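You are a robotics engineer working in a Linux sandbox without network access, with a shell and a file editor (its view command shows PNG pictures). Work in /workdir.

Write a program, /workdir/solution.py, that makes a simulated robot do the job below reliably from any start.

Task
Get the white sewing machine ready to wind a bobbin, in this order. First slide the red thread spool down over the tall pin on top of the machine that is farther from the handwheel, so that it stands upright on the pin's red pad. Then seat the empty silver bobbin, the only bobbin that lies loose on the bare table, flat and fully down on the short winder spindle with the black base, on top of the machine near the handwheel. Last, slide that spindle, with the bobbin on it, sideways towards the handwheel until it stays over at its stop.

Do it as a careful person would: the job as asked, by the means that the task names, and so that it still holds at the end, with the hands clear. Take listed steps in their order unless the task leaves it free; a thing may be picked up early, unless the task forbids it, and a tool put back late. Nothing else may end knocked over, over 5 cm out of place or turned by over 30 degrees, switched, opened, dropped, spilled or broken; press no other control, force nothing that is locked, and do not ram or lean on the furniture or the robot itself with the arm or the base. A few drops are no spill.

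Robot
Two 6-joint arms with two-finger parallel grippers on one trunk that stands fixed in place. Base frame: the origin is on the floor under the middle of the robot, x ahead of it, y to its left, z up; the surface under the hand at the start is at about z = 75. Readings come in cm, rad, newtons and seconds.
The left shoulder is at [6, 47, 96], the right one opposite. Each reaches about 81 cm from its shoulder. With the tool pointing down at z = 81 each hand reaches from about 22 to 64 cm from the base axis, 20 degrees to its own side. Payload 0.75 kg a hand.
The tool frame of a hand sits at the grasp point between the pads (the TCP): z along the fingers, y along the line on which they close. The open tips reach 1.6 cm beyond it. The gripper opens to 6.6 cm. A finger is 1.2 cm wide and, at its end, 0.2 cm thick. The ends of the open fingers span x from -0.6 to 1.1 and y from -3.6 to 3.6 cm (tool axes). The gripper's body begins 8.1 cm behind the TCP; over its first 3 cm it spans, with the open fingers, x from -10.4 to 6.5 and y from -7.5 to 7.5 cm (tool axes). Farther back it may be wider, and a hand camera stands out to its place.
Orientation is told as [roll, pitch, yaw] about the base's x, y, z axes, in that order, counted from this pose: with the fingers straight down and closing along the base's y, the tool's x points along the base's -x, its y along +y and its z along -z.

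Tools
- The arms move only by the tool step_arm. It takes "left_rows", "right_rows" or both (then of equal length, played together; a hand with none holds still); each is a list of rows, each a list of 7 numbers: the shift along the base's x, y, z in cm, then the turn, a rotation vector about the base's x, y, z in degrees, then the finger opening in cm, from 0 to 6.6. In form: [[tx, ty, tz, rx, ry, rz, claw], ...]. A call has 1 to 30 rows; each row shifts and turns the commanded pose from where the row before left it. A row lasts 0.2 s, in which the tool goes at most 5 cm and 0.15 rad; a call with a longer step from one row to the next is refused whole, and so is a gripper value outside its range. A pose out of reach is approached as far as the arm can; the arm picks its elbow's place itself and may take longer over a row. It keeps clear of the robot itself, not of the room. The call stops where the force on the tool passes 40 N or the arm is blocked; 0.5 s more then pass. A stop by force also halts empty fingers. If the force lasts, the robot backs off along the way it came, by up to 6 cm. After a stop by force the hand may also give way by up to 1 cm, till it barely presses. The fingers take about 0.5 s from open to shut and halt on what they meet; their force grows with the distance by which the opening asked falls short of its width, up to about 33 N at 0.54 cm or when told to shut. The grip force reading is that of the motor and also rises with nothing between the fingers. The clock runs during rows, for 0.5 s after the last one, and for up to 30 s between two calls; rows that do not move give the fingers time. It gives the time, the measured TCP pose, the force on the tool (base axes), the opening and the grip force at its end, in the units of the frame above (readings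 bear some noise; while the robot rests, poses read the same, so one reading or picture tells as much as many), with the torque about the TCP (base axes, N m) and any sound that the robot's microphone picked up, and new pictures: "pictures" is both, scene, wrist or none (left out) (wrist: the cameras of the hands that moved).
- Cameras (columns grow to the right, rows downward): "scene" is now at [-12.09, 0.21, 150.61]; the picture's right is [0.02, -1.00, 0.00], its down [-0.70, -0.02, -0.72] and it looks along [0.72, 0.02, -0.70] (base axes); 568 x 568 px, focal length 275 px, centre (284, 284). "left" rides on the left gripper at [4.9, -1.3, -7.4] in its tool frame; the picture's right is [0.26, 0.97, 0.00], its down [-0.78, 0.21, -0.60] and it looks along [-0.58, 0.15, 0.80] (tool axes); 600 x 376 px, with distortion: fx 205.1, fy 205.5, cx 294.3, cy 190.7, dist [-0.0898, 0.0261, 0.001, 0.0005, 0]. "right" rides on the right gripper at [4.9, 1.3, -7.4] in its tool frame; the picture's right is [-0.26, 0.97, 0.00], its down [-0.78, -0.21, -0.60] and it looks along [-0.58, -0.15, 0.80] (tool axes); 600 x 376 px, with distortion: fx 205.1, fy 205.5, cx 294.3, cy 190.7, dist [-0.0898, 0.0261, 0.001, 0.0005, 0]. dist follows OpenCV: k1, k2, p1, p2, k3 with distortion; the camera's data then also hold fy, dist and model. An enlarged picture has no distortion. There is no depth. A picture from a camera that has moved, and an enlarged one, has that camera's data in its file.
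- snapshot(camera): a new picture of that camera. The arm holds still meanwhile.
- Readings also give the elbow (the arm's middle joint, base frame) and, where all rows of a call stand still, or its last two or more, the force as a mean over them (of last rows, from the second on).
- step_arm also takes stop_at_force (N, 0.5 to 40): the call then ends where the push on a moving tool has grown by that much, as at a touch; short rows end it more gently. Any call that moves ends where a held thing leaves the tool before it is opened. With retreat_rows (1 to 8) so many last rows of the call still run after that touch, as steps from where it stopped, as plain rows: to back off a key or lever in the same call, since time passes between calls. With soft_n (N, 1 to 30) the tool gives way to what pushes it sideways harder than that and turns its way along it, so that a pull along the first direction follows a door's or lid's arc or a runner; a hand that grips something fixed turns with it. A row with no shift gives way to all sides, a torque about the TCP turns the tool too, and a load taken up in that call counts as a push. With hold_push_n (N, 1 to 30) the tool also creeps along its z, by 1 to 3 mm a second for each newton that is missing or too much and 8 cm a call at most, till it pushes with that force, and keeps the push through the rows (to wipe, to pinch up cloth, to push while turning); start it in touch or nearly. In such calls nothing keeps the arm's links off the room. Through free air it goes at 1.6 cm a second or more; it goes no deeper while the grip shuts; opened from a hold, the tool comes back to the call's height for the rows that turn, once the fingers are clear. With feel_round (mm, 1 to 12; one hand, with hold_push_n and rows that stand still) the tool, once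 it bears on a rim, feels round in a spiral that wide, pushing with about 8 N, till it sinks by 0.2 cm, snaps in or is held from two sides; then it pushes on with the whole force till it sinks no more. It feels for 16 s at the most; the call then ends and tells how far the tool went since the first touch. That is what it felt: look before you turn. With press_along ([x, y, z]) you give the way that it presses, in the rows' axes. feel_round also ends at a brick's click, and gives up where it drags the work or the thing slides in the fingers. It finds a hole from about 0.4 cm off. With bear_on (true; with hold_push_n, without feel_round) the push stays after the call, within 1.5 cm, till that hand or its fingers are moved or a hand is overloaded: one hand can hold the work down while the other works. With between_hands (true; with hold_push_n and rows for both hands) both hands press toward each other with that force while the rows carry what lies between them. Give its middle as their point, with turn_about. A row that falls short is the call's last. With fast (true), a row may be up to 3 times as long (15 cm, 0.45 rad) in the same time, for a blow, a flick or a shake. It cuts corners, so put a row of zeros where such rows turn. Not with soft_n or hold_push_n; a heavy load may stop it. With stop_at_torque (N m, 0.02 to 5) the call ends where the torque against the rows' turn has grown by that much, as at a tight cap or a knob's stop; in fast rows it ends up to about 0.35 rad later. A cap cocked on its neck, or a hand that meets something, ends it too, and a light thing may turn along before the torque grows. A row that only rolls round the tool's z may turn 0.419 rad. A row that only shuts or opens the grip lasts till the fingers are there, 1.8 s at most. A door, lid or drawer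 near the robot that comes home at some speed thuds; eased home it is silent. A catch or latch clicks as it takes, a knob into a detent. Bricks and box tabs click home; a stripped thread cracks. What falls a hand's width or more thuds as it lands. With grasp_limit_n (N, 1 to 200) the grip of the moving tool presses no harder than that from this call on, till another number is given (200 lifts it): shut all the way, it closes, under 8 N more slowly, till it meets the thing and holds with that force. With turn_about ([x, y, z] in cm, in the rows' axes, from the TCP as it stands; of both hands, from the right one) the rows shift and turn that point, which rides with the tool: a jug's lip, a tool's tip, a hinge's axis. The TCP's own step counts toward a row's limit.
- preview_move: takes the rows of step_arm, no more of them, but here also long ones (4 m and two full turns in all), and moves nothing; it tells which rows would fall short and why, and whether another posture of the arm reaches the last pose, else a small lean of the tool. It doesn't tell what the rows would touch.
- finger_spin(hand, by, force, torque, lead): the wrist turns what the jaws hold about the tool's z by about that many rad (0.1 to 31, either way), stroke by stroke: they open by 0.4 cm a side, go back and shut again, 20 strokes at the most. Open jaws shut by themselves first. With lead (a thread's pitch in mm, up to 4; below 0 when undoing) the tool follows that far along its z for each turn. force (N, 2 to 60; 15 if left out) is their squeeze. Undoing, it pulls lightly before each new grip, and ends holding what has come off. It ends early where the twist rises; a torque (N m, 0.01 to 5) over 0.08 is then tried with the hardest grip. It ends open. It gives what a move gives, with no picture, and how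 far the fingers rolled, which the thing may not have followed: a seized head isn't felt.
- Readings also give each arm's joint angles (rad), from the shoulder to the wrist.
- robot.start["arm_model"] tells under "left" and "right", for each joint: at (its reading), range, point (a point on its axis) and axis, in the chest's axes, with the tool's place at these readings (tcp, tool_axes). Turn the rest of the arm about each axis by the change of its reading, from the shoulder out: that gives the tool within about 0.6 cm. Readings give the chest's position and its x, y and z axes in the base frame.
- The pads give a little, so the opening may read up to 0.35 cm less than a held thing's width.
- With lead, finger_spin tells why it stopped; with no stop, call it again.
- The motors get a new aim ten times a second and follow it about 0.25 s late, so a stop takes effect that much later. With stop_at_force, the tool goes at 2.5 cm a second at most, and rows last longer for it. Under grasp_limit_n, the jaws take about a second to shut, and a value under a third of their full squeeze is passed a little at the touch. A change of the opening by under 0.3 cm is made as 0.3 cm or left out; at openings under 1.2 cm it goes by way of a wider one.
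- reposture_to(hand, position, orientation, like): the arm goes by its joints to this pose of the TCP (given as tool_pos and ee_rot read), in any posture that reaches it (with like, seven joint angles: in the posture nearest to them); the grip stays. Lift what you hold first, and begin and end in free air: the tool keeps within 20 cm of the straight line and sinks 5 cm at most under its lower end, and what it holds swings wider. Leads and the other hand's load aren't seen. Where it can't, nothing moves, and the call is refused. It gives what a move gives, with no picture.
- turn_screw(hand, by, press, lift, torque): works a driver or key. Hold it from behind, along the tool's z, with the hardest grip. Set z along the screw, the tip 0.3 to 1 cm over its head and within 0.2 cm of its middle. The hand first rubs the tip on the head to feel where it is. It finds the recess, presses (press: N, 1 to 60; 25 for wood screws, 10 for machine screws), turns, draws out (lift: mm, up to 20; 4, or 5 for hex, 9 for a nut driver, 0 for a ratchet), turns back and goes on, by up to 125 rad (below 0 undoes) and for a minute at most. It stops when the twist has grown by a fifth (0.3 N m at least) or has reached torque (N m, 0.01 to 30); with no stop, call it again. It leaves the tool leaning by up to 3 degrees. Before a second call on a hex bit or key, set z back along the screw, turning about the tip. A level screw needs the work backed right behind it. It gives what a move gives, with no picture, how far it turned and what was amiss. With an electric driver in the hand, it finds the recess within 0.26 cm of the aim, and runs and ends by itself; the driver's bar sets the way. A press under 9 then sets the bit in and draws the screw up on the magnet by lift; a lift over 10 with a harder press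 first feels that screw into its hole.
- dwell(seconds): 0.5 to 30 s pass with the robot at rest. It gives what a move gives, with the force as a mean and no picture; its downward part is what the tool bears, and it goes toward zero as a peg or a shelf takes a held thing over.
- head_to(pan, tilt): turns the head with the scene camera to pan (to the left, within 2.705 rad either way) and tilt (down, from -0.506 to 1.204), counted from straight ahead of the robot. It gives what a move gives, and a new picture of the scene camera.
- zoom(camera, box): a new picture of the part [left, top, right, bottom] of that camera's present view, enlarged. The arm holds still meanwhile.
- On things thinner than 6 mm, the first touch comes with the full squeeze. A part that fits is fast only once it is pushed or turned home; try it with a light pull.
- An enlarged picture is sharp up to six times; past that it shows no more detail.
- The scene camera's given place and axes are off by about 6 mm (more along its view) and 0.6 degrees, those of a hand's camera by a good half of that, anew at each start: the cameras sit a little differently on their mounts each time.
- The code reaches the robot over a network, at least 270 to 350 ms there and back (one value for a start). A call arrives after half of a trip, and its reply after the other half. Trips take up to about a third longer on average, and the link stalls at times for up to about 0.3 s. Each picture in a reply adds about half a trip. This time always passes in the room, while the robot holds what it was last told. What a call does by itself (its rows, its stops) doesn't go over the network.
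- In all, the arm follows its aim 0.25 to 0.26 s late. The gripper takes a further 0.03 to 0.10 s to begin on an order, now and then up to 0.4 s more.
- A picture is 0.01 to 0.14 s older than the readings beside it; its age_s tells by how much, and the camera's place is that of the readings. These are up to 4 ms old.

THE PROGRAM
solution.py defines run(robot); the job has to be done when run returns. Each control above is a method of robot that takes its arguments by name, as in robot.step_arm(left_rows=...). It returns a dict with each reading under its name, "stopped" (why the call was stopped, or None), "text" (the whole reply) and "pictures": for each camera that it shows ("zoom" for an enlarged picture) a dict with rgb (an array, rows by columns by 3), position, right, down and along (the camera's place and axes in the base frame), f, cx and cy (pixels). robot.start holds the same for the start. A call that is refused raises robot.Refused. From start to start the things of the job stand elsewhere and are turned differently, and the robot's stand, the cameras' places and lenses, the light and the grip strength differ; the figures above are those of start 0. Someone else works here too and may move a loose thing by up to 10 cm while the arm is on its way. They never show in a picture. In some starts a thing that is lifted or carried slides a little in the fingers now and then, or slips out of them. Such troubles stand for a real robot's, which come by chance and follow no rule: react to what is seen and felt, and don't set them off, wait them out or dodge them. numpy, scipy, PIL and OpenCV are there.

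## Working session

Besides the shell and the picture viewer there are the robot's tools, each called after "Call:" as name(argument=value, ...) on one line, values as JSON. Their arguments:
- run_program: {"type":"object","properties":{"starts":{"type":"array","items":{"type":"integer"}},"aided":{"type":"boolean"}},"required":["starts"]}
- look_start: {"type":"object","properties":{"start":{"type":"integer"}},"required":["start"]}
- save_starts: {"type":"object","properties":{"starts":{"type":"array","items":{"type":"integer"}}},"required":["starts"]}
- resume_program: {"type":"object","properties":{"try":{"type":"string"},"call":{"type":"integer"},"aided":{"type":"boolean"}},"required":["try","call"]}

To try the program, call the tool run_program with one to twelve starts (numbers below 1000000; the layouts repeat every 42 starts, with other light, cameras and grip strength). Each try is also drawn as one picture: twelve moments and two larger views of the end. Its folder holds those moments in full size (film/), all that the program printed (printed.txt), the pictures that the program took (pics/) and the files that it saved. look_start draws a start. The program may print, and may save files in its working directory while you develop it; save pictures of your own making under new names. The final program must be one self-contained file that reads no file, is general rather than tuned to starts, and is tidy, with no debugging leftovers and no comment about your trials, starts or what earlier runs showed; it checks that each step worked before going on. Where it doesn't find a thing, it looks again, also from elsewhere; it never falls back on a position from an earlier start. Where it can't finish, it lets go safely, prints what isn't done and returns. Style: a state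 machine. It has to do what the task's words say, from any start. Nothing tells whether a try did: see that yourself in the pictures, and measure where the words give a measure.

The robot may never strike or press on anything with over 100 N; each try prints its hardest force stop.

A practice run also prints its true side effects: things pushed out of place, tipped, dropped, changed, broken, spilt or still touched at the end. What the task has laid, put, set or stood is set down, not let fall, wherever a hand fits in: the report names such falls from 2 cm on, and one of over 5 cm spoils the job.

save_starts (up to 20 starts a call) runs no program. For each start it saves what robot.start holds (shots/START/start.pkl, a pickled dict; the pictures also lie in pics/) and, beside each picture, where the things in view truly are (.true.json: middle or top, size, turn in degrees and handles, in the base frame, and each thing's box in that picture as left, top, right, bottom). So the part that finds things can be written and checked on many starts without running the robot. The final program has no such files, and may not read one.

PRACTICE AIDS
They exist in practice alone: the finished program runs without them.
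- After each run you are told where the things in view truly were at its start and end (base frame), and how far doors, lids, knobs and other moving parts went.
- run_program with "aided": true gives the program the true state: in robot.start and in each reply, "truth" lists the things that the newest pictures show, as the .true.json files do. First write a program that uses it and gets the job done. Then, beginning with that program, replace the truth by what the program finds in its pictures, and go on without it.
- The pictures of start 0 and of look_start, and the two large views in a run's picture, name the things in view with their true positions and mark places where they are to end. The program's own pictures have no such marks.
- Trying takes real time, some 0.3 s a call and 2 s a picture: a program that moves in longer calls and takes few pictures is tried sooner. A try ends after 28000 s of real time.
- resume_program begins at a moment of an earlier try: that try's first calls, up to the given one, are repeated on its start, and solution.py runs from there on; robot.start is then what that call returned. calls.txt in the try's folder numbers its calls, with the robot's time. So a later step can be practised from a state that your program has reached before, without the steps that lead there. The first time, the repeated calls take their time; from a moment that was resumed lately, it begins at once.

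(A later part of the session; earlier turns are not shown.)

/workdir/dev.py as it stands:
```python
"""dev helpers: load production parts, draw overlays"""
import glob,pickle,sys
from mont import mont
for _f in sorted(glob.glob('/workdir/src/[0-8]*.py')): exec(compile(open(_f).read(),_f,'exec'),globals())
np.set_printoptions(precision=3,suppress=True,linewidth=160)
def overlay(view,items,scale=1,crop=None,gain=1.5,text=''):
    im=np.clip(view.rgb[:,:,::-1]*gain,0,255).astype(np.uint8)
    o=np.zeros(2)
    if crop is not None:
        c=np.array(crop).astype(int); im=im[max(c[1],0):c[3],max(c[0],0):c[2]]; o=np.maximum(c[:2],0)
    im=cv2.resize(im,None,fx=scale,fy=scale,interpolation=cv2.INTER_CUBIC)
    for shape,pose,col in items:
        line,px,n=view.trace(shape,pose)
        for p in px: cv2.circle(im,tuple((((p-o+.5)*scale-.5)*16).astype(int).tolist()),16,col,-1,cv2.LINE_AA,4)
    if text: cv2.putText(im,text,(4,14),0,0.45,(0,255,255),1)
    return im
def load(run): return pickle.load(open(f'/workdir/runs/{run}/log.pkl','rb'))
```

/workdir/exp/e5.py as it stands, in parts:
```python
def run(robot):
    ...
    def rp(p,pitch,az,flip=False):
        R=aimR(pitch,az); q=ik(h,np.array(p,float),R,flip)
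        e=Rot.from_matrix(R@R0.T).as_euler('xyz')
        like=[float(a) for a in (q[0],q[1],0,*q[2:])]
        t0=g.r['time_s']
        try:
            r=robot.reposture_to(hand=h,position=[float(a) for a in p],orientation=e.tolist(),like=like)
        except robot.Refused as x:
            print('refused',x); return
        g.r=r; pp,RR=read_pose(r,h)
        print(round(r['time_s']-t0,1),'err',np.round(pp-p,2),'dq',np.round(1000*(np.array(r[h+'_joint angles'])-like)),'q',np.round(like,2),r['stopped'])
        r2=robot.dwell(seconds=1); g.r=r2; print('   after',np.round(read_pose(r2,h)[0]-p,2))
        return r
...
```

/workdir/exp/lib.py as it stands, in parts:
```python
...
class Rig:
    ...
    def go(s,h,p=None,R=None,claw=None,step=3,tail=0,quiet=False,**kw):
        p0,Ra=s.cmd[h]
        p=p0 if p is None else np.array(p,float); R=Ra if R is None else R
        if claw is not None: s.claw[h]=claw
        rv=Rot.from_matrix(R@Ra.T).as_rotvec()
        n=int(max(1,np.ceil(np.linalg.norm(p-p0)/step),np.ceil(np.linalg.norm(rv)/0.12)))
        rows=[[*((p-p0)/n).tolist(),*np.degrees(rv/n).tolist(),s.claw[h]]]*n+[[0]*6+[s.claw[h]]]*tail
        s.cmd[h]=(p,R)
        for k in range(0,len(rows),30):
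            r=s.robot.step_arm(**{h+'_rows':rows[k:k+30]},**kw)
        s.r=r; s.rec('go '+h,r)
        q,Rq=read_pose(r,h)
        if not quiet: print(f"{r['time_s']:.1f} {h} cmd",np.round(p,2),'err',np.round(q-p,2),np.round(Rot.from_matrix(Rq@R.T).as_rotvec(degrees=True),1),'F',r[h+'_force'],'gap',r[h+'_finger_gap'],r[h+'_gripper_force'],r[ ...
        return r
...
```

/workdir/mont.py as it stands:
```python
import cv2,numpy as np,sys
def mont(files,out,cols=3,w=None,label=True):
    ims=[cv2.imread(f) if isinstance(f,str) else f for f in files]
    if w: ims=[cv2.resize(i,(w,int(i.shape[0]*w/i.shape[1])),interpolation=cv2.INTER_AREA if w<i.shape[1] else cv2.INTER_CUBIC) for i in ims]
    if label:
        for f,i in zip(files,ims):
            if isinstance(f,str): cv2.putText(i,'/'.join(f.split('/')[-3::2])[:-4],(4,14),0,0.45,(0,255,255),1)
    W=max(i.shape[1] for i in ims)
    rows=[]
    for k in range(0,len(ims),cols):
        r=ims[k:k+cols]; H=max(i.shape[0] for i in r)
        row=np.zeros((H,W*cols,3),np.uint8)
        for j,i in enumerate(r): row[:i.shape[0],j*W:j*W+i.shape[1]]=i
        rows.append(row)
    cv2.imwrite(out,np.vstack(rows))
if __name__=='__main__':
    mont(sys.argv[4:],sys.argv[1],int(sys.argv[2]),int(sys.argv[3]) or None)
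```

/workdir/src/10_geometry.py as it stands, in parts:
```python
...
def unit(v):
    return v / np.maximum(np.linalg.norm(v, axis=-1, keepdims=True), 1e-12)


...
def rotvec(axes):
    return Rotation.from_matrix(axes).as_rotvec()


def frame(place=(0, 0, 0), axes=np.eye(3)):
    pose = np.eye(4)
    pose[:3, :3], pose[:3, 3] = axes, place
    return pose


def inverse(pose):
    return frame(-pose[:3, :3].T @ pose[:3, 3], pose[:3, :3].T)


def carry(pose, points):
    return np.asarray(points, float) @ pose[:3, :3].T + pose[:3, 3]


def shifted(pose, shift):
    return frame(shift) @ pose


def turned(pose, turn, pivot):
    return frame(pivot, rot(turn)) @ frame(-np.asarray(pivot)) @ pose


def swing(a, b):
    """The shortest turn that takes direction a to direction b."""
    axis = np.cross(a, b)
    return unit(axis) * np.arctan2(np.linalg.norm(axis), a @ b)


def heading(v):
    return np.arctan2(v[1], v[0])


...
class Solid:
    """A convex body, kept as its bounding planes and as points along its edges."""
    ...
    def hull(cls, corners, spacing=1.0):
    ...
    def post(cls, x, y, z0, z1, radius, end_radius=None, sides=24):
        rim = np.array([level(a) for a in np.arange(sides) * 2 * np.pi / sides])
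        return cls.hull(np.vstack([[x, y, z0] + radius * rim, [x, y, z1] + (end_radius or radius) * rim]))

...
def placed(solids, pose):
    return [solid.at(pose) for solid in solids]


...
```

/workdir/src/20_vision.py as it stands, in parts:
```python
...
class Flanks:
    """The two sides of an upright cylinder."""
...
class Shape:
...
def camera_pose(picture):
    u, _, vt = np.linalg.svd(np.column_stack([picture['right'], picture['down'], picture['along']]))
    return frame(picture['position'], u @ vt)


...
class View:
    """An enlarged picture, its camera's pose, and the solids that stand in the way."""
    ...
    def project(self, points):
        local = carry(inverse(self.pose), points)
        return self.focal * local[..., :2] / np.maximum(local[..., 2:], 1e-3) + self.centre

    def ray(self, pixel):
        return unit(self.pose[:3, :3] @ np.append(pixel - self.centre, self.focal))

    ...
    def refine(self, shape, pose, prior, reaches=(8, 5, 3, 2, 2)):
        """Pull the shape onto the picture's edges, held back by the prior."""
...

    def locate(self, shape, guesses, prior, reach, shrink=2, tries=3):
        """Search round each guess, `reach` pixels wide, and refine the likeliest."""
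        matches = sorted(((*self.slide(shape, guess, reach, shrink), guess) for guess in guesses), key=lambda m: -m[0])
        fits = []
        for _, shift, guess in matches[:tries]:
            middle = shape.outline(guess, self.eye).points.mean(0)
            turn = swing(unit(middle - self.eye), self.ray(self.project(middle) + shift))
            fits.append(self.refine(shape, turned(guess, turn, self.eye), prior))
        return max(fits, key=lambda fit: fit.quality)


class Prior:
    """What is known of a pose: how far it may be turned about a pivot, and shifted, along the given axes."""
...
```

View /workdir/view/a.png

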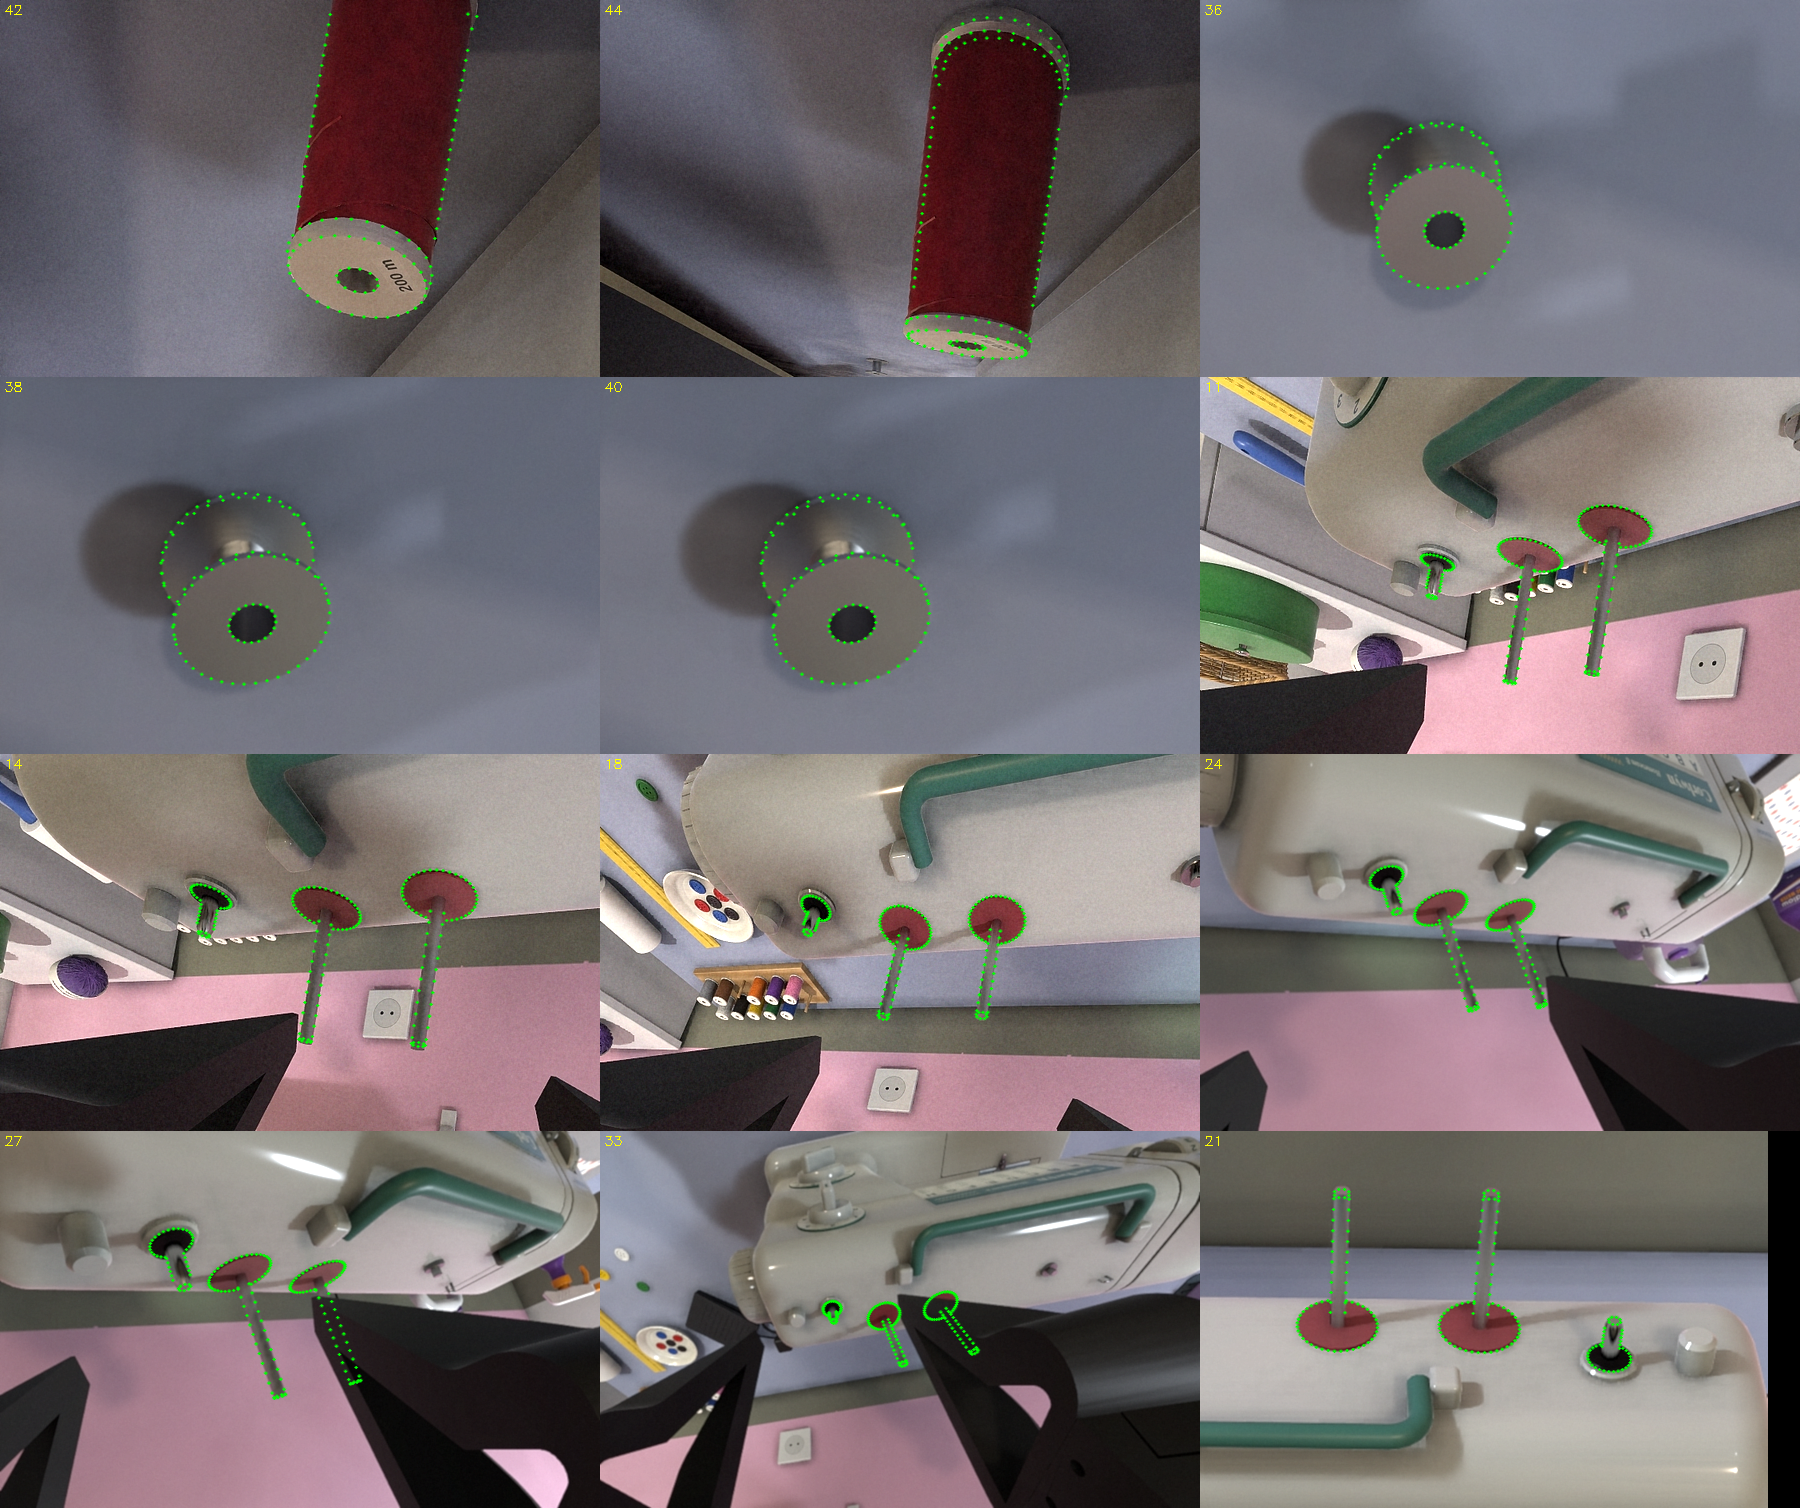

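```bash
cd /workdir && python3 - <<'E'
from dev import *
R0=np.diag([-1.,1,-1])
def rp(r,h): return frame(r[h+'_tool_pos'],Rotation.from_euler('xyz',r[h+'_ee_rot']).as_matrix()@R0)
for run in ('007_start0','009_start0'):
  L=load(run)
  last=None
  for t,r,c in L[:60]:
    h=t.split()[1]
    if h=='scene': continue
    if t.startswith('go'):
        last=r
        if h in r['pictures']:
            m=inverse(rp(r,h))@camera_pose(r['pictures'][h]); print('same',h,m[:3,3],m[:3,2])
    else:
        p=list(r['pictures'].values())[0]
        m=inverse(rp(last,h))@camera_pose(p); print('  zoom',h,m[:3,3],m[:3,2], list(r.keys()) if run[2]=='9' and t==L[3][0] and 0 else '')
E
```

```text
same left [ 4.992 -1.187 -7.388] [-0.578  0.153  0.801]
  zoom left [ 4.979 -1.208 -7.387] [-0.579  0.15   0.801] 
  zoom left [ 4.987 -1.209 -7.398] [-0.579  0.15   0.801] 
same left [ 4.925 -1.195 -7.384] [-0.576  0.154  0.803]
  zoom left [ 4.896 -1.229 -7.381] [-0.576  0.156  0.802] 
same left [ 4.979 -1.169 -7.387] [-0.579  0.154  0.801]
  zoom left [ 4.998 -1.141 -7.379] [-0.579  0.153  0.801] 
same left [ 4.959 -1.151 -7.335] [-0.578  0.152  0.801]
  zoom left [ 4.856 -1.192 -7.505] [-0.582  0.151  0.799] 
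  zoom left [ 4.877 -1.225 -7.543] [-0.582  0.151  0.799] 
same right [ 4.841  1.212 -7.502] [-0.577 -0.152  0.802]
  zoom right [ 4.774  1.205 -7.479] [-0.581 -0.149  0.8  ] 
same right [ 4.816  1.272 -7.505] [-0.575 -0.153  0.804]
  zoom right [ 4.813  1.251 -7.376] [-0.576 -0.153  0.803] 
  zoom right [ 4.795  1.251 -7.374] [-0.576 -0.153  0.803] 
same right [ 4.78   1.173 -7.454] [-0.577 -0.151  0.803]
  zoom right [ 4.771  1.242 -7.446] [-0.577 -0.155  0.802] 
  zoom right [ 4.769  1.262 -7.444] [-0.577 -0.155  0.802] 
same right [ 4.833  1.181 -7.508] [-0.578 -0.152  0.802]
  zoom right [ 4.849  1.184 -7.531] [-0.576 -0.149  0.803] 
  zoom right [ 4.839  1.183 -7.529] [-0.577 -0.149  0.803] 
same right [ 4.885  1.206 -7.496] [-0.576 -0.153  0.803]
  zoom right [ 4.917  1.22  -7.412] [-0.576 -0.152  0.803] 
same right [ 4.857  1.221 -7.514] [-0.577 -0.152  0.803]
  zoom right [ 4.926  1.192 -7.506] [-0.578 -0.149  0.803] 
same right [ 4.848  1.246 -7.504] [-0.577 -0.153  0.803]
  zoom right [ 4.865  1.246 -7.502] [-0.576 -0.153  0.803] 
same left [ 5.02  -1.23  -7.413] [-0.577  0.154  0.802]
  zoom left [ 5.075 -1.253 -7.282] [-0.578  0.156  0.801] 
same left [ 4.991 -1.267 -7.447] [-0.578  0.155  0.801]
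  zoom left [ 4.995 -1.276 -7.457] [-0.578  0.155  0.801] 
  zoom left [ 4.896 -1.235 -7.319] [-0.578  0.154  0.801] 
  zoom left [ 4.974 -1.224 -7.378] [-0.579  0.154  0.801] 
  zoom left [ 4.97  -1.245 -7.386] [-0.578  0.154  0.802] 
  zoom left [ 4.979 -1.237 -7.397] [-0.577  0.156  0.801] 
  zoom left [ 4.953 -1.225 -7.424] [-0.577  0.154  0.802] 
  zoom left [ 4.946 -1.219 -7.43 ] [-0.577  0.154  0.802] 
  zoom left [ 4.946 -1.219 -7.43 ] [-0.577  0.154  0.802] 
  zoom left [ 4.972 -1.23  -7.401] [-0.578  0.156  0.801] 
  zoom left [ 4.956 -1.215 -7.414] [-0.578  0.153  0.802] 
  zoom left [ 4.972 -1.212 -7.403] [-0.578  0.156  0.801] 
  zoom left [ 4.961 -1.205 -7.404] [-0.578  0.156  0.801] 
  zoom left [ 4.985 -1.204 -7.386] [-0.578  0.156  0.801] 
  zoom left [ 4.985 -1.204 -7.386] [-0.578  0.156  0.801] 
  zoom left [ 4.955 -1.19  -7.399] [-0.578  0.155  0.801] 
  zoom left [ 4.947 -1.19  -7.405] [-0.578  0.155  0.801] 
  zoom left [ 4.947 -1.19  -7.405] [-0.578  0.154  0.802] 
  zoom left [ 4.946 -1.19  -7.406] [-0.578  0.154  0.801] 
  zoom left [ 4.953 -1.192 -7.419] [-0.578  0.154  0.802] 
  zoom left [ 4.968 -1.21  -7.405] [-0.578  0.155  0.801] 
  zoom left [ 4.972 -1.202 -7.395] [-0.578  0.156  0.801] 
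  zoom left [ 4.987 -1.233 -7.415] [-0.579  0.155  0.801] 
  zoom left [ 5.015 -1.199 -7.364] [-0.577  0.154  0.802] 
  zoom left [ 5.004 -1.215 -7.387] [-0.577  0.155  0.802] 
  zoom left [ 4.961 -1.175 -7.346] [-0.578  0.154  0.801] 
  zoom left [ 4.966 -1.254 -7.366] [-0.577  0.156  0.802] 
  zoom left [ 4.959 -1.201 -7.414] [-0.578  0.155  0.802] 
  zoom left [ 4.982 -1.187 -7.418] [-0.578  0.153  0.802] 
  zoom left [ 4.956 -1.18  -7.4  ] [-0.578  0.154  0.802] 
  zoom left [ 4.986 -1.189 -7.362] [-0.579  0.154  0.801] 
```

```bash
cd /workdir && cat > t2.py <<'E'
from dev import *
import json
B=[((-10.2,4.0),(-14.6,24.2),(-29.6,-21.4)),((-7.6,3.6),(-14.6,21.5),(-21.4,-0.1)),((-10.5,-7),(-12,-3),(-24,-2.8)),((-5.6,2),(-17.5,-14),(-9.4,-1.8)),((-6.8,-2.8),(-4.3,12.9),(0,1.1))]
ims=[]
for s in (36,21,9,28):
    st=pickle.load(open(f'shots/{s}/start.pkl','rb')); p=st['pictures']['scene']; v=View(p,camera_pose(p))
    T=[t for t in json.load(open(f'shots/{s}/pics/000_scene.true.json'))['things'] if t['name']=='left spool pin'][0]
    M=frame(T['top'],rot(Z*(T['yaw']+90)*DEG))
    c=v.project(carry(M,[-3,3,-14])); o=(c-[90,70]).astype(int); k=5
    im=cv2.resize(np.clip(v.rgb[o[1]:o[1]+140,o[0]:o[0]+180,::-1]*1.3,0,255).astype(np.uint8),None,fx=k,fy=k,interpolation=cv2.INTER_CUBIC)
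    for b in B:
        for q in v.project(Solid.box(*b,spacing=0.7).at(M).points): cv2.circle(im,tuple(((q-o+.5)*k).astype(int).tolist()),1,(0,0,255),-1)
    ims.append(im)
mont(ims,'view/a.png',2)
E
python3 t2.py
```

```text
(no output)
```

View /workdir/view/a.png

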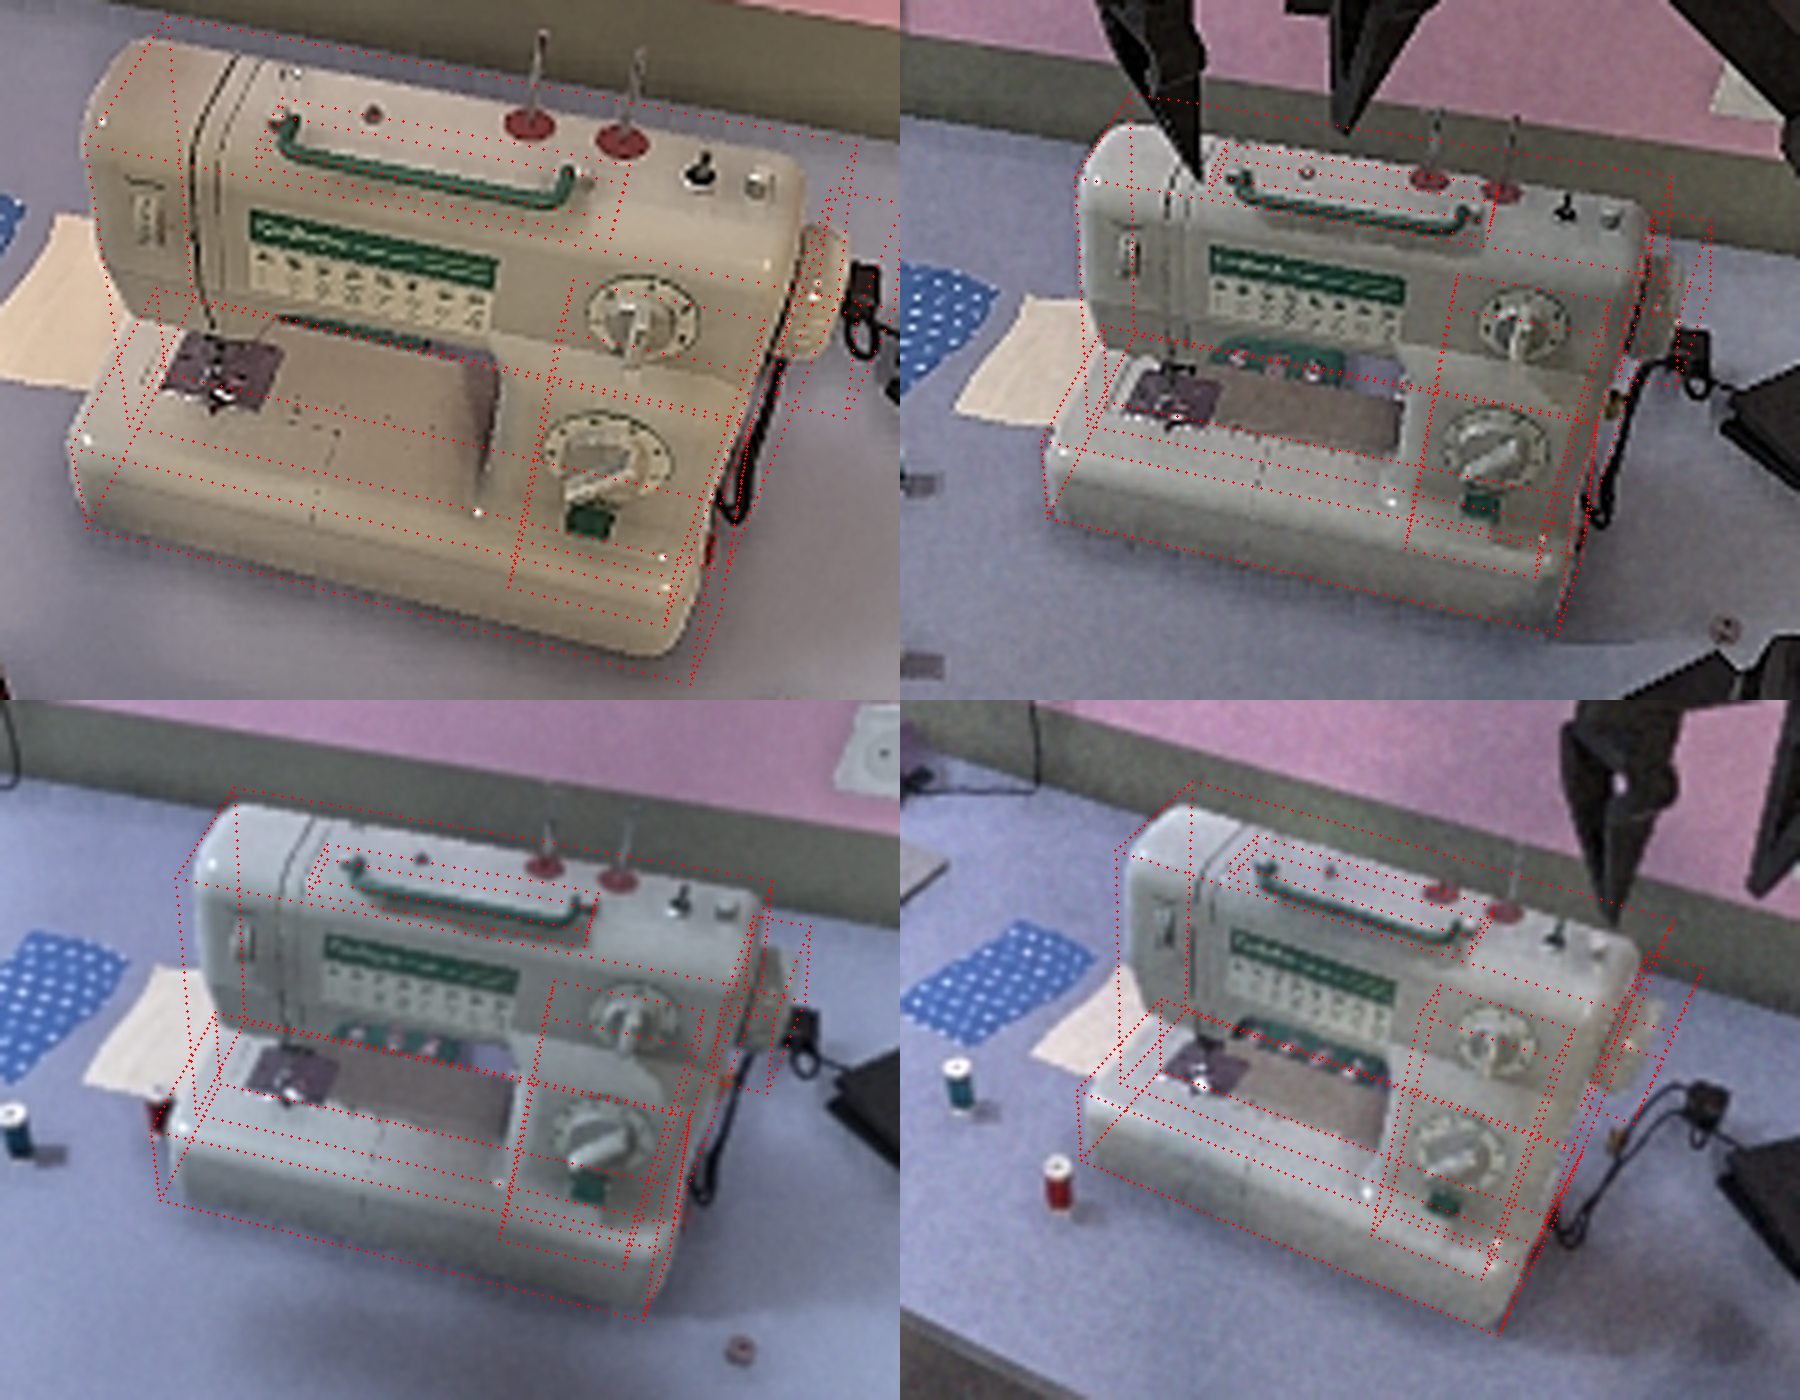

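```bash
cd /workdir
cat > src/40_robot.py <<'E'


# ---------------------------------------------------------------- the robot

class Setback(Exception):
    """A step didn't work out; the job looks again and goes on from what it finds."""


HAND_DOWN = np.diag([-1.0, 1.0, -1.0])
WRIST_TO_TOOL = np.array([[0.0, 0, 1], [0, 1, 0], [-1, 0, 0]])
UPPER_ARM, ELBOW_OFFSET, FOREARM, HAND_LENGTH = 30.0, 6.0, 30.0, 20.0
JOINT_LOW = np.array([-3.05, -1.815, 0.035, -3.05, -1.833, -3.05])
JOINT_HIGH = np.array([3.05, 1.222, 3.107, 3.05, 2.199, 3.05])
JOINT_PLAY = np.array([0.003, 0.009, 0.006, 0.002, 0.0035, 0.002])
WIDE_OPEN = 6.6

# Cross-sections of a finger: z, its span in x, and its span in y beyond half the opening.
FINGER = ((1.6, (-0.095, 0.9), (0.0, 0.175)), (-2.0, (-1.356, 1.603), (0.347, 1.791)),
          (-4.0, (-2.7, 2.9), (0.5, 2.7)), (-7.2, (-2.7, 2.9), (0.5, 2.7)))
FINGER_CORNERS = {side: np.array([[x, side * y, z] for z, xs, ys in FINGER for x in xs for y in ys]) for side in (1, -1)}
FINGER_SOLIDS = [(side, Solid.hull(corners[part], 0.5))
                 for side, corners in FINGER_CORNERS.items() for part in (slice(0, 8), slice(4, 16))]
PALM = [Solid.box((-2.5, 3.1), (-7.9, 7.9), (-10.4, -6.8)), Solid.box((-11.4, 0), (-2.6, 2.6), (-14.4, -9.6)),
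        Solid.box((-4, 3.8), (-4.2, 4.2), (-23, -10))]
LENS_CASE = Solid.box((-1.1, 1.1), (-1.1, 1.1), (-1.1, 1.1), 1.0)
FOREARM_SOLID = Solid.box((-3, FOREARM), (-4, 4), (-3.5, 3.5), 3.0)
TRUNK = [Solid.box((-40, 18.3), (-62, 62), (79.5, 83.5), 3.0),
         *(Solid.post(6, y, 83.5, 100, 9, sides=8) for y in (47, -47))]


def tool_axes(pitch, azimuth):
    """The fingers point `pitch` below the horizon, towards `azimuth`, and close horizontally."""
    return rot(azimuth * Z) @ rot((pitch - np.pi / 2) * Y) @ HAND_DOWN


def fingers(gap):
    return [solid.at(frame(side * gap / 2 * Y)) for side, solid in FINGER_SOLIDS]


class Fingertip:
    """The silhouette of a finger's end, an edge like Ring and Flanks."""
    cue, tag = 'dark', 'finger'

    def __init__(self, side, gap):
        self.corners = FINGER_CORNERS[side][:8] + side * gap / 2 * Y

    def trace(self, eye):
        rays = self.corners - eye
        rim = self.corners[ConvexHull(rays[:, :2] / rays[:, 2:]).vertices]
        points, tangents = [], []
        for a, b in zip(rim, np.roll(rim, 1, axis=0)):
            if max(a[2], b[2]) > 0:
                for t in np.linspace(0.08, 0.92, 4 + int(3 * np.linalg.norm(b - a))):
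                    points.append(a + t * (b - a))
                    tangents.append(unit(b - a))
        points = np.array(points)
        return points, np.array(tangents), unit(self.corners.mean(0) - points)


def zoom_on(robot, camera, lens, pose, points):
    """An enlarged picture of the points, or None if they are out of the camera's view."""
    local = carry(inverse(pose), points)
    local = local[local[:, 2] > 0.5 * np.linalg.norm(local, axis=1)]
    if not len(local):
        return None
    flat = local[:, :2] / local[:, 2:]
    k1, k2 = lens.get('dist', (0, 0))[:2]
    r2 = (flat ** 2).sum(1, keepdims=True)
    size = np.array(lens['rgb'].shape[1::-1], float)
    pixels = (lens['f'] * flat * (1 + k1 * r2 + k2 * r2 ** 2) + [lens['cx'], lens['cy']]).clip(0, size)
    low, high = pixels.min(0), pixels.max(0)
    if (high - low).min() < 1:
        return None
    span = size * max(((high - low) / size).max(), 1 / 6)
    corner = ((low + high - span) / 2).clip(0, size - span)
    return robot.zoom(camera=camera, box=[*corner.tolist(), *(corner + span).tolist()])['pictures']['zoom']


def ball(centre, radius):
    """Points all round a place, to frame a picture with."""
    directions = unit(np.array([d for d in itertools.product((-1, 0, 1), repeat=3) if any(d)], float))
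    return centre + radius * directions


class Head:
    def __init__(self, robot):
        self.robot, self.lens = robot, robot.start['pictures']['scene']

    def look(self, centre, radius, blockers=()):
        """An enlarged view round a place; the head turns to it if need be."""
        pose = camera_pose(self.lens)
        local = carry(inverse(pose), ball(centre, radius))
        if (self.lens['f'] * abs(local[:, :2]) > self.lens['cx'] * local[:, 2:]).any():
            sight = unit(centre - pose[:3, 3])
            reply = self.robot.head_to(pan=float(np.clip(heading(sight), -2.7, 2.7)),
                                       tilt=float(np.clip(-np.arcsin(sight[2]), -0.5, 1.2)))
            self.lens = reply['pictures']['scene']
            pose = camera_pose(self.lens)
        picture = zoom_on(self.robot, 'scene', self.lens, pose, ball(centre, radius))
        return picture and View(picture, camera_pose(picture), blockers)


class Arm:
    """One arm with its hand and camera. Its poses are the read ones, turned by the twist that pictures reveal."""

    def __init__(self, robot, side):
        self.robot, self.side = robot, side
        self.sign = 1 if side == 'right' else -1
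        self.shoulder = np.array([6.0, -47.0 * self.sign, 96.0])
        self.twist = np.eye(3)
        self.lean = np.zeros(6)
        self.take(robot.start)
        self.home, self.claw = self.joints, min(self.gap, WIDE_OPEN)
        self.lens = robot.start['pictures'][side]
        self.mount = inverse(self.pose) @ camera_pose(self.lens)
        self.case = LENS_CASE.at(frame([5.36, 1.42 * self.sign, -8.04]))
        self.calibrated = False

    def take(self, reply):
        def reading(name):
            return reply[f'{self.side}_{name}']
        self.place = np.array(reading('tool_pos'), float)
        self.read_axes = Rotation.from_euler('xyz', reading('ee_rot')).as_matrix() @ HAND_DOWN
        self.joints = np.delete(reading('joint angles'), 2)
        self.gap = reading('finger_gap')
        if reply.get('stopped'):
            raise Setback(f"the {self.side} arm was stopped: {reply['stopped']}")

    @property
    def pose(self):
        return frame(self.place, self.read_axes @ self.twist)

    # ---- kinematics

    def links(self, q):
        """The poses of the forearm and of the hand at these joint angles."""
        upper = rot(self.sign * q[0] * Z) @ rot(q[1] * Y)
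        forearm = frame(self.shoulder + upper @ [ELBOW_OFFSET, 0, UPPER_ARM], upper @ rot((q[2] - np.pi / 2) * Y))
        wrist = Rotation.from_euler('XYX', q[3:] * [self.sign, 1, self.sign]).as_matrix()
        return forearm, forearm @ frame(FOREARM * X, wrist @ WRIST_TO_TOOL) @ frame(HAND_LENGTH * Z, self.twist)

    def postures(self, pose):
        """The joint angles that give a pose, for both ways of the wrist; none if it is too far off."""
        axes = pose[:3, :3] @ self.twist.T
        wrist = pose[:3, 3] - HAND_LENGTH * axes[:, 2] - self.shoulder
        upper, reach = np.hypot(UPPER_ARM, ELBOW_OFFSET), np.linalg.norm(wrist)
        if not 5 < reach < upper + FOREARM:
            return []
        rise = np.arcsin(wrist[2] / reach) + np.arccos((upper ** 2 + reach ** 2 - FOREARM ** 2) / (2 * upper * reach))
        dip = np.pi - rise - np.arccos((upper ** 2 + FOREARM ** 2 - reach ** 2) / (2 * upper * FOREARM))
        shoulder = np.pi / 2 - rise - np.arctan2(ELBOW_OFFSET, UPPER_ARM)
        m = (rot(heading(wrist) * Z) @ rot(dip * Y)).T @ axes @ WRIST_TO_TOOL.T
        return [np.array([self.sign * heading(wrist), shoulder, np.pi / 2 + dip - shoulder,
                          self.sign * np.arctan2(way * m[1, 0], -way * m[2, 0]), way * np.arccos(m[0, 0].clip(-1, 1)),
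                          self.sign * np.arctan2(way * m[0, 1], way * m[0, 2])]) for way in (1, -1)]

    def nearest_posture(self, pose, like):
        postures = self.postures(pose)
        if not postures:
            raise Setback(f'a pose is out of the {self.side} arm\'s reach')
        return min(postures, key=lambda q: abs(q - like).sum())

    def hand_solids(self, gap):
        return fingers(gap) + PALM + [self.case]

    # ---- moving

    def swing_to(self, q):
        """Go by the joints, through free air."""
        start, pose = self.joints, self.links(q)[1]
        turn = Rotation.from_matrix(pose[:3, :3] @ self.twist.T @ HAND_DOWN).as_euler('xyz')
        self.take(self.robot.reposture_to(hand=self.side, position=pose[:3, 3].tolist(), orientation=turn.tolist(),
                                          like=np.insert(q, 2, 0.0).tolist()))
        self.lean = (self.lean + (q - start) / JOINT_PLAY / 2).clip(-1, 1)

    def play(self, rows, rest):
        rows = [[*row, self.claw] for row in rows] + [[0.0] * 6 + [self.claw]] * rest
        for k in range(0, len(rows), 30):
            self.take(self.robot.step_arm(**{f'{self.side}_rows': rows[k:k + 30]}))

    def rest(self, rows=4):
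        self.play([], rows)

    def set_claw(self, opening):
        self.claw = float(opening)
        self.rest(3)

    def glide(self, goal, pace=1.0, rest=4):
        """Go straight towards a pose, `pace` cm a row, taking up the play of each joint that reverses."""
        last = start = self.pose
        shift, turn = goal[:3, 3] - start[:3, 3], rotvec(goal[:3, :3] @ start[:3, :3].T)
        count = 1 + int(max(np.linalg.norm(shift), 25 * np.linalg.norm(turn)) / pace)
        first = q = self.nearest_posture(start, self.joints)
        lean, rows = self.lean, []
        for t in np.arange(1, count + 1) / count:
            ahead = self.nearest_posture(shifted(turned(start, t * turn, start[:3, 3]), t * shift), q)
            if abs(ahead - q).max() > 1.0:
                raise Setback(f'the {self.side} wrist would have to flip')
            lean, q = (lean + (ahead - q) / 0.001).clip(-1, 1), ahead
            aim = self.links(q + JOINT_PLAY * (lean - self.lean))[1]
            rows.append([*(aim - last)[:3, 3].tolist(), *(rotvec(aim[:3, :3] @ last[:3, :3].T) / DEG).tolist()])
            last = aim
        self.play(rows, rest)
        moved = (self.nearest_posture(self.pose, self.joints) - first) * np.sign(q - first)
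        self.lean = np.where(moved < 0.25 * abs(q - first), 0.6 * lean, lean)

    def settle(self, goal, across=0.1, upright=0.15, pace=1.0, tries=6):
        """Glide to a pose and correct until the readings agree with it; whether they do."""
        for _ in range(tries):
            if self.is_at(goal, across, upright):
                break
            self.glide(goal, pace)
        return self.is_at(goal, across, upright)

    def is_at(self, goal, across, upright):
        miss = goal[:3, 3] - self.place
        turn = np.linalg.norm(rotvec(goal[:3, :3] @ self.pose[:3, :3].T))
        return np.hypot(*miss[:2]) < across and abs(miss[2]) < upright and turn < 0.01 + across / 10

    # ---- seeing

    def look(self, points, blockers=()):
        pose = self.pose @ self.mount
        picture = zoom_on(self.robot, self.side, self.lens, pose, points)
        return picture and View(picture, pose, [*placed(fingers(self.gap), self.pose), *blockers])

    def calibrate(self):
        """Find where the camera really sits, from where it sees the fingertips; whether that worked."""
        tips = Shape([Fingertip(side, self.gap) for side in (1, -1)], [])
        picture = zoom_on(self.robot, self.side, self.lens, self.mount,
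                          np.vstack([ball([0.4, side * self.gap / 2, 0.6], 1.8) for side in (1, -1)]))
        view = View(picture, self.mount)
        guesses = [frame(depth * self.mount[:3, 2]) for depth in (-0.6, -0.3, 0, 0.3, 0.6)]
        fit = view.locate(tips, guesses, Prior(frame(), 0.3 * DEG, 0.5, self.mount[:3, 3]), 0.1 * view.focal, slip=True)
        if fit.quality > 0.6:
            self.mount, self.calibrated = inverse(fit.pose) @ self.mount, True
        return self.calibrated

    def untwist(self, turn):
        """Pictures showed that the hand is turned by this rotation vector from where it was thought to be."""
        self.twist = self.read_axes.T @ rot(turn) @ self.read_axes @ self.twist
E
python3 - <<'E'
s=open('src/20_vision.py').read()
s=s.replace('''            turn = swing(unit(middle - self.eye), self.ray(self.project(middle) + shift))
            fits.append(self.refine(shape, turned(guess, turn, self.eye), prior))''','''            sight = self.ray(self.project(middle) + shift)
            if slip:
                guess = shifted(guess, self.eye + sight * ((middle - self.eye) @ along) / (sight @ along) - middle)
            else:
                guess = turned(guess, swing(unit(middle - self.eye), sight), self.eye)
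            fits.append(self.refine(shape, guess, prior))''').replace("reach, shrink=2, tries=3):","reach, shrink=2, tries=3, slip=False):").replace("        fits = []\n","        fits, along = [], self.pose[:3, 2]\n")
open('src/20_vision.py','w').write(s)
E
cat > t3.py <<'E'
from dev import *
import time
class Fake:
    def __init__(s,start): s.start=start
    def zoom(s,camera,box): return {'pictures':{'zoom':s.pic}}
ims=[]
for n in range(6):
    st=pickle.load(open(f'shots/{n}/start.pkl','rb')); L=load(f'010_start{n}'); rb=Fake(st)
    for h in('left','right'):
        a=Arm(rb,h)
        if n==0:
            print(a.links(a.joints)[1]-a.pose, a.postures(a.pose),a.joints)
        m0=a.mount.copy(); out=[]
        for t,r,c in L:
            if t=='go '+h: a.take(r)
            if t=='zoom '+h:
                rb.pic=r['pictures']['zoom']; a.mount=m0.copy(); a.calibrated=False
                ok=a.calibrate(); out.append((a.mount-m0)[:3,3]*ok)
                if 4<a.gap<5: ims.append(overlay(View(rb.pic,a.mount),[(Shape([Fingertip(s,a.gap) for s in(1,-1)],[]),frame(),(0,255,0))],0.75))
        print(n,h,*out)
mont(ims,'view/a.png',4)
print(set(tuple(pickle.load(open(f'shots/{n}/start.pkl','rb'))['chest position']) for n in range(42)))
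E
python3 t3.py
```

```text
[[ 0.     0.    -0.001  0.005]
 [ 0.     0.    -0.    -0.014]
 [ 0.001 -0.     0.    -0.026]
 [ 0.     0.     0.     0.   ]] [array([ 0.002, -0.338,  1.585, -0.002,  1.901,  0.002]), array([ 0.002, -0.338,  1.585,  3.139, -1.901, -3.14 ])] [ 0.003 -0.337  1.585 -0.002  1.901  0.002]
0 left [ 0.173 -0.245  0.261] [ 0.179 -0.243  0.247] [ 0.191 -0.246  0.218]
[[ 0.    -0.    -0.    -0.005]
 [-0.    -0.     0.    -0.018]
 [ 0.     0.     0.     0.014]
 [ 0.     0.     0.     0.   ]] [array([ 0.001, -0.337,  1.586, -0.002,  1.9  , -0.002]), array([ 0.001, -0.337,  1.586,  3.139, -1.9  ,  3.14 ])] [ 0.    -0.337  1.585 -0.002  1.901 -0.003]
0 right [ 0.228  0.564 -0.295] [ 0.228  0.557 -0.289] [ 0.191  0.531 -0.183]
1 left [-0.077 -0.21  -0.333] [-0.055 -0.219 -0.38 ] [-0.038 -0.223 -0.414]
1 right [ 0.324  0.021 -0.225] [ 0.344  0.022 -0.264] [ 0.342  0.018 -0.258]
2 left [ 0.05   0.382 -0.047] [ 0.047  0.379 -0.032] [ 0.083  0.366 -0.121]
2 right [ 0.004 -0.444  0.224] [ 0.001 -0.443  0.233] [ 0.032 -0.44   0.161]
3 left [ 0.042 -0.167 -0.277] [ 0.047 -0.165 -0.284] [ 0.048 -0.161 -0.273]
3 right [-0.15  -0.318  0.077] [-0.142 -0.317  0.063] [-0.127 -0.314  0.029]
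4 left [ 0.212 -0.252 -0.836] [ 0.228 -0.262 -0.867] [ 0.113 -0.219 -0.564]
4 right [-0.622 -0.101  0.322] [-0.606 -0.094  0.279] [-0.63  -0.106  0.353]
5 left [-0.202  0.126  0.225] [-0.18   0.119  0.183] [-0.169  0.117  0.159]
5 right [-0.216 -0.153  0.2  ] [-0.199 -0.14   0.146] [-0.196 -0.134  0.12 ]
{(-0.0, 0.0, 96.01), (0.0, 0.0, 96.0), (-0.0, 0.01, 96.02), (-0.01, -0.01, 96.0), (0.01, -0.01, 96.0), (-0.01, 0.02, 96.0), (0.0, -0.02, 96.0), (0.02, 0.01, 96.0), (-0.0, 0.01, 95.98), (-0.01, 0.01, 95.99), (-0.02, 0.0, 95.99), (-0.0, 0.0, 95.99), (0.01, 0.0, 95.98), (-0.01, -0.01, 95.99), (-0.0, 0.01, 96.01), (-0.01, -0.0, 96.01), (-0.01, 0.01, 96.02), (0.01, 0.03, 96.0), (0.01, -0.0, 96.01), (0.01, -0.0, 96.0), (0.0, -0.01, 96.01), (0.01, -0.02, 96.0), (0.02, 0.0, 96.0), (0.02, 0.01, 96.02), (-0.0, -0.0, 95.97), (-0.0, 0.01, 95.99), (-0.02, -0.01, 95.99), (0.01, 0.01, 96.0), (-0.01, 0.01, 96.01), (0.01, 0.0, 95.99), (-0.02, 0.0, 96.01), (-0.02, 0.0, 96.0)}
```

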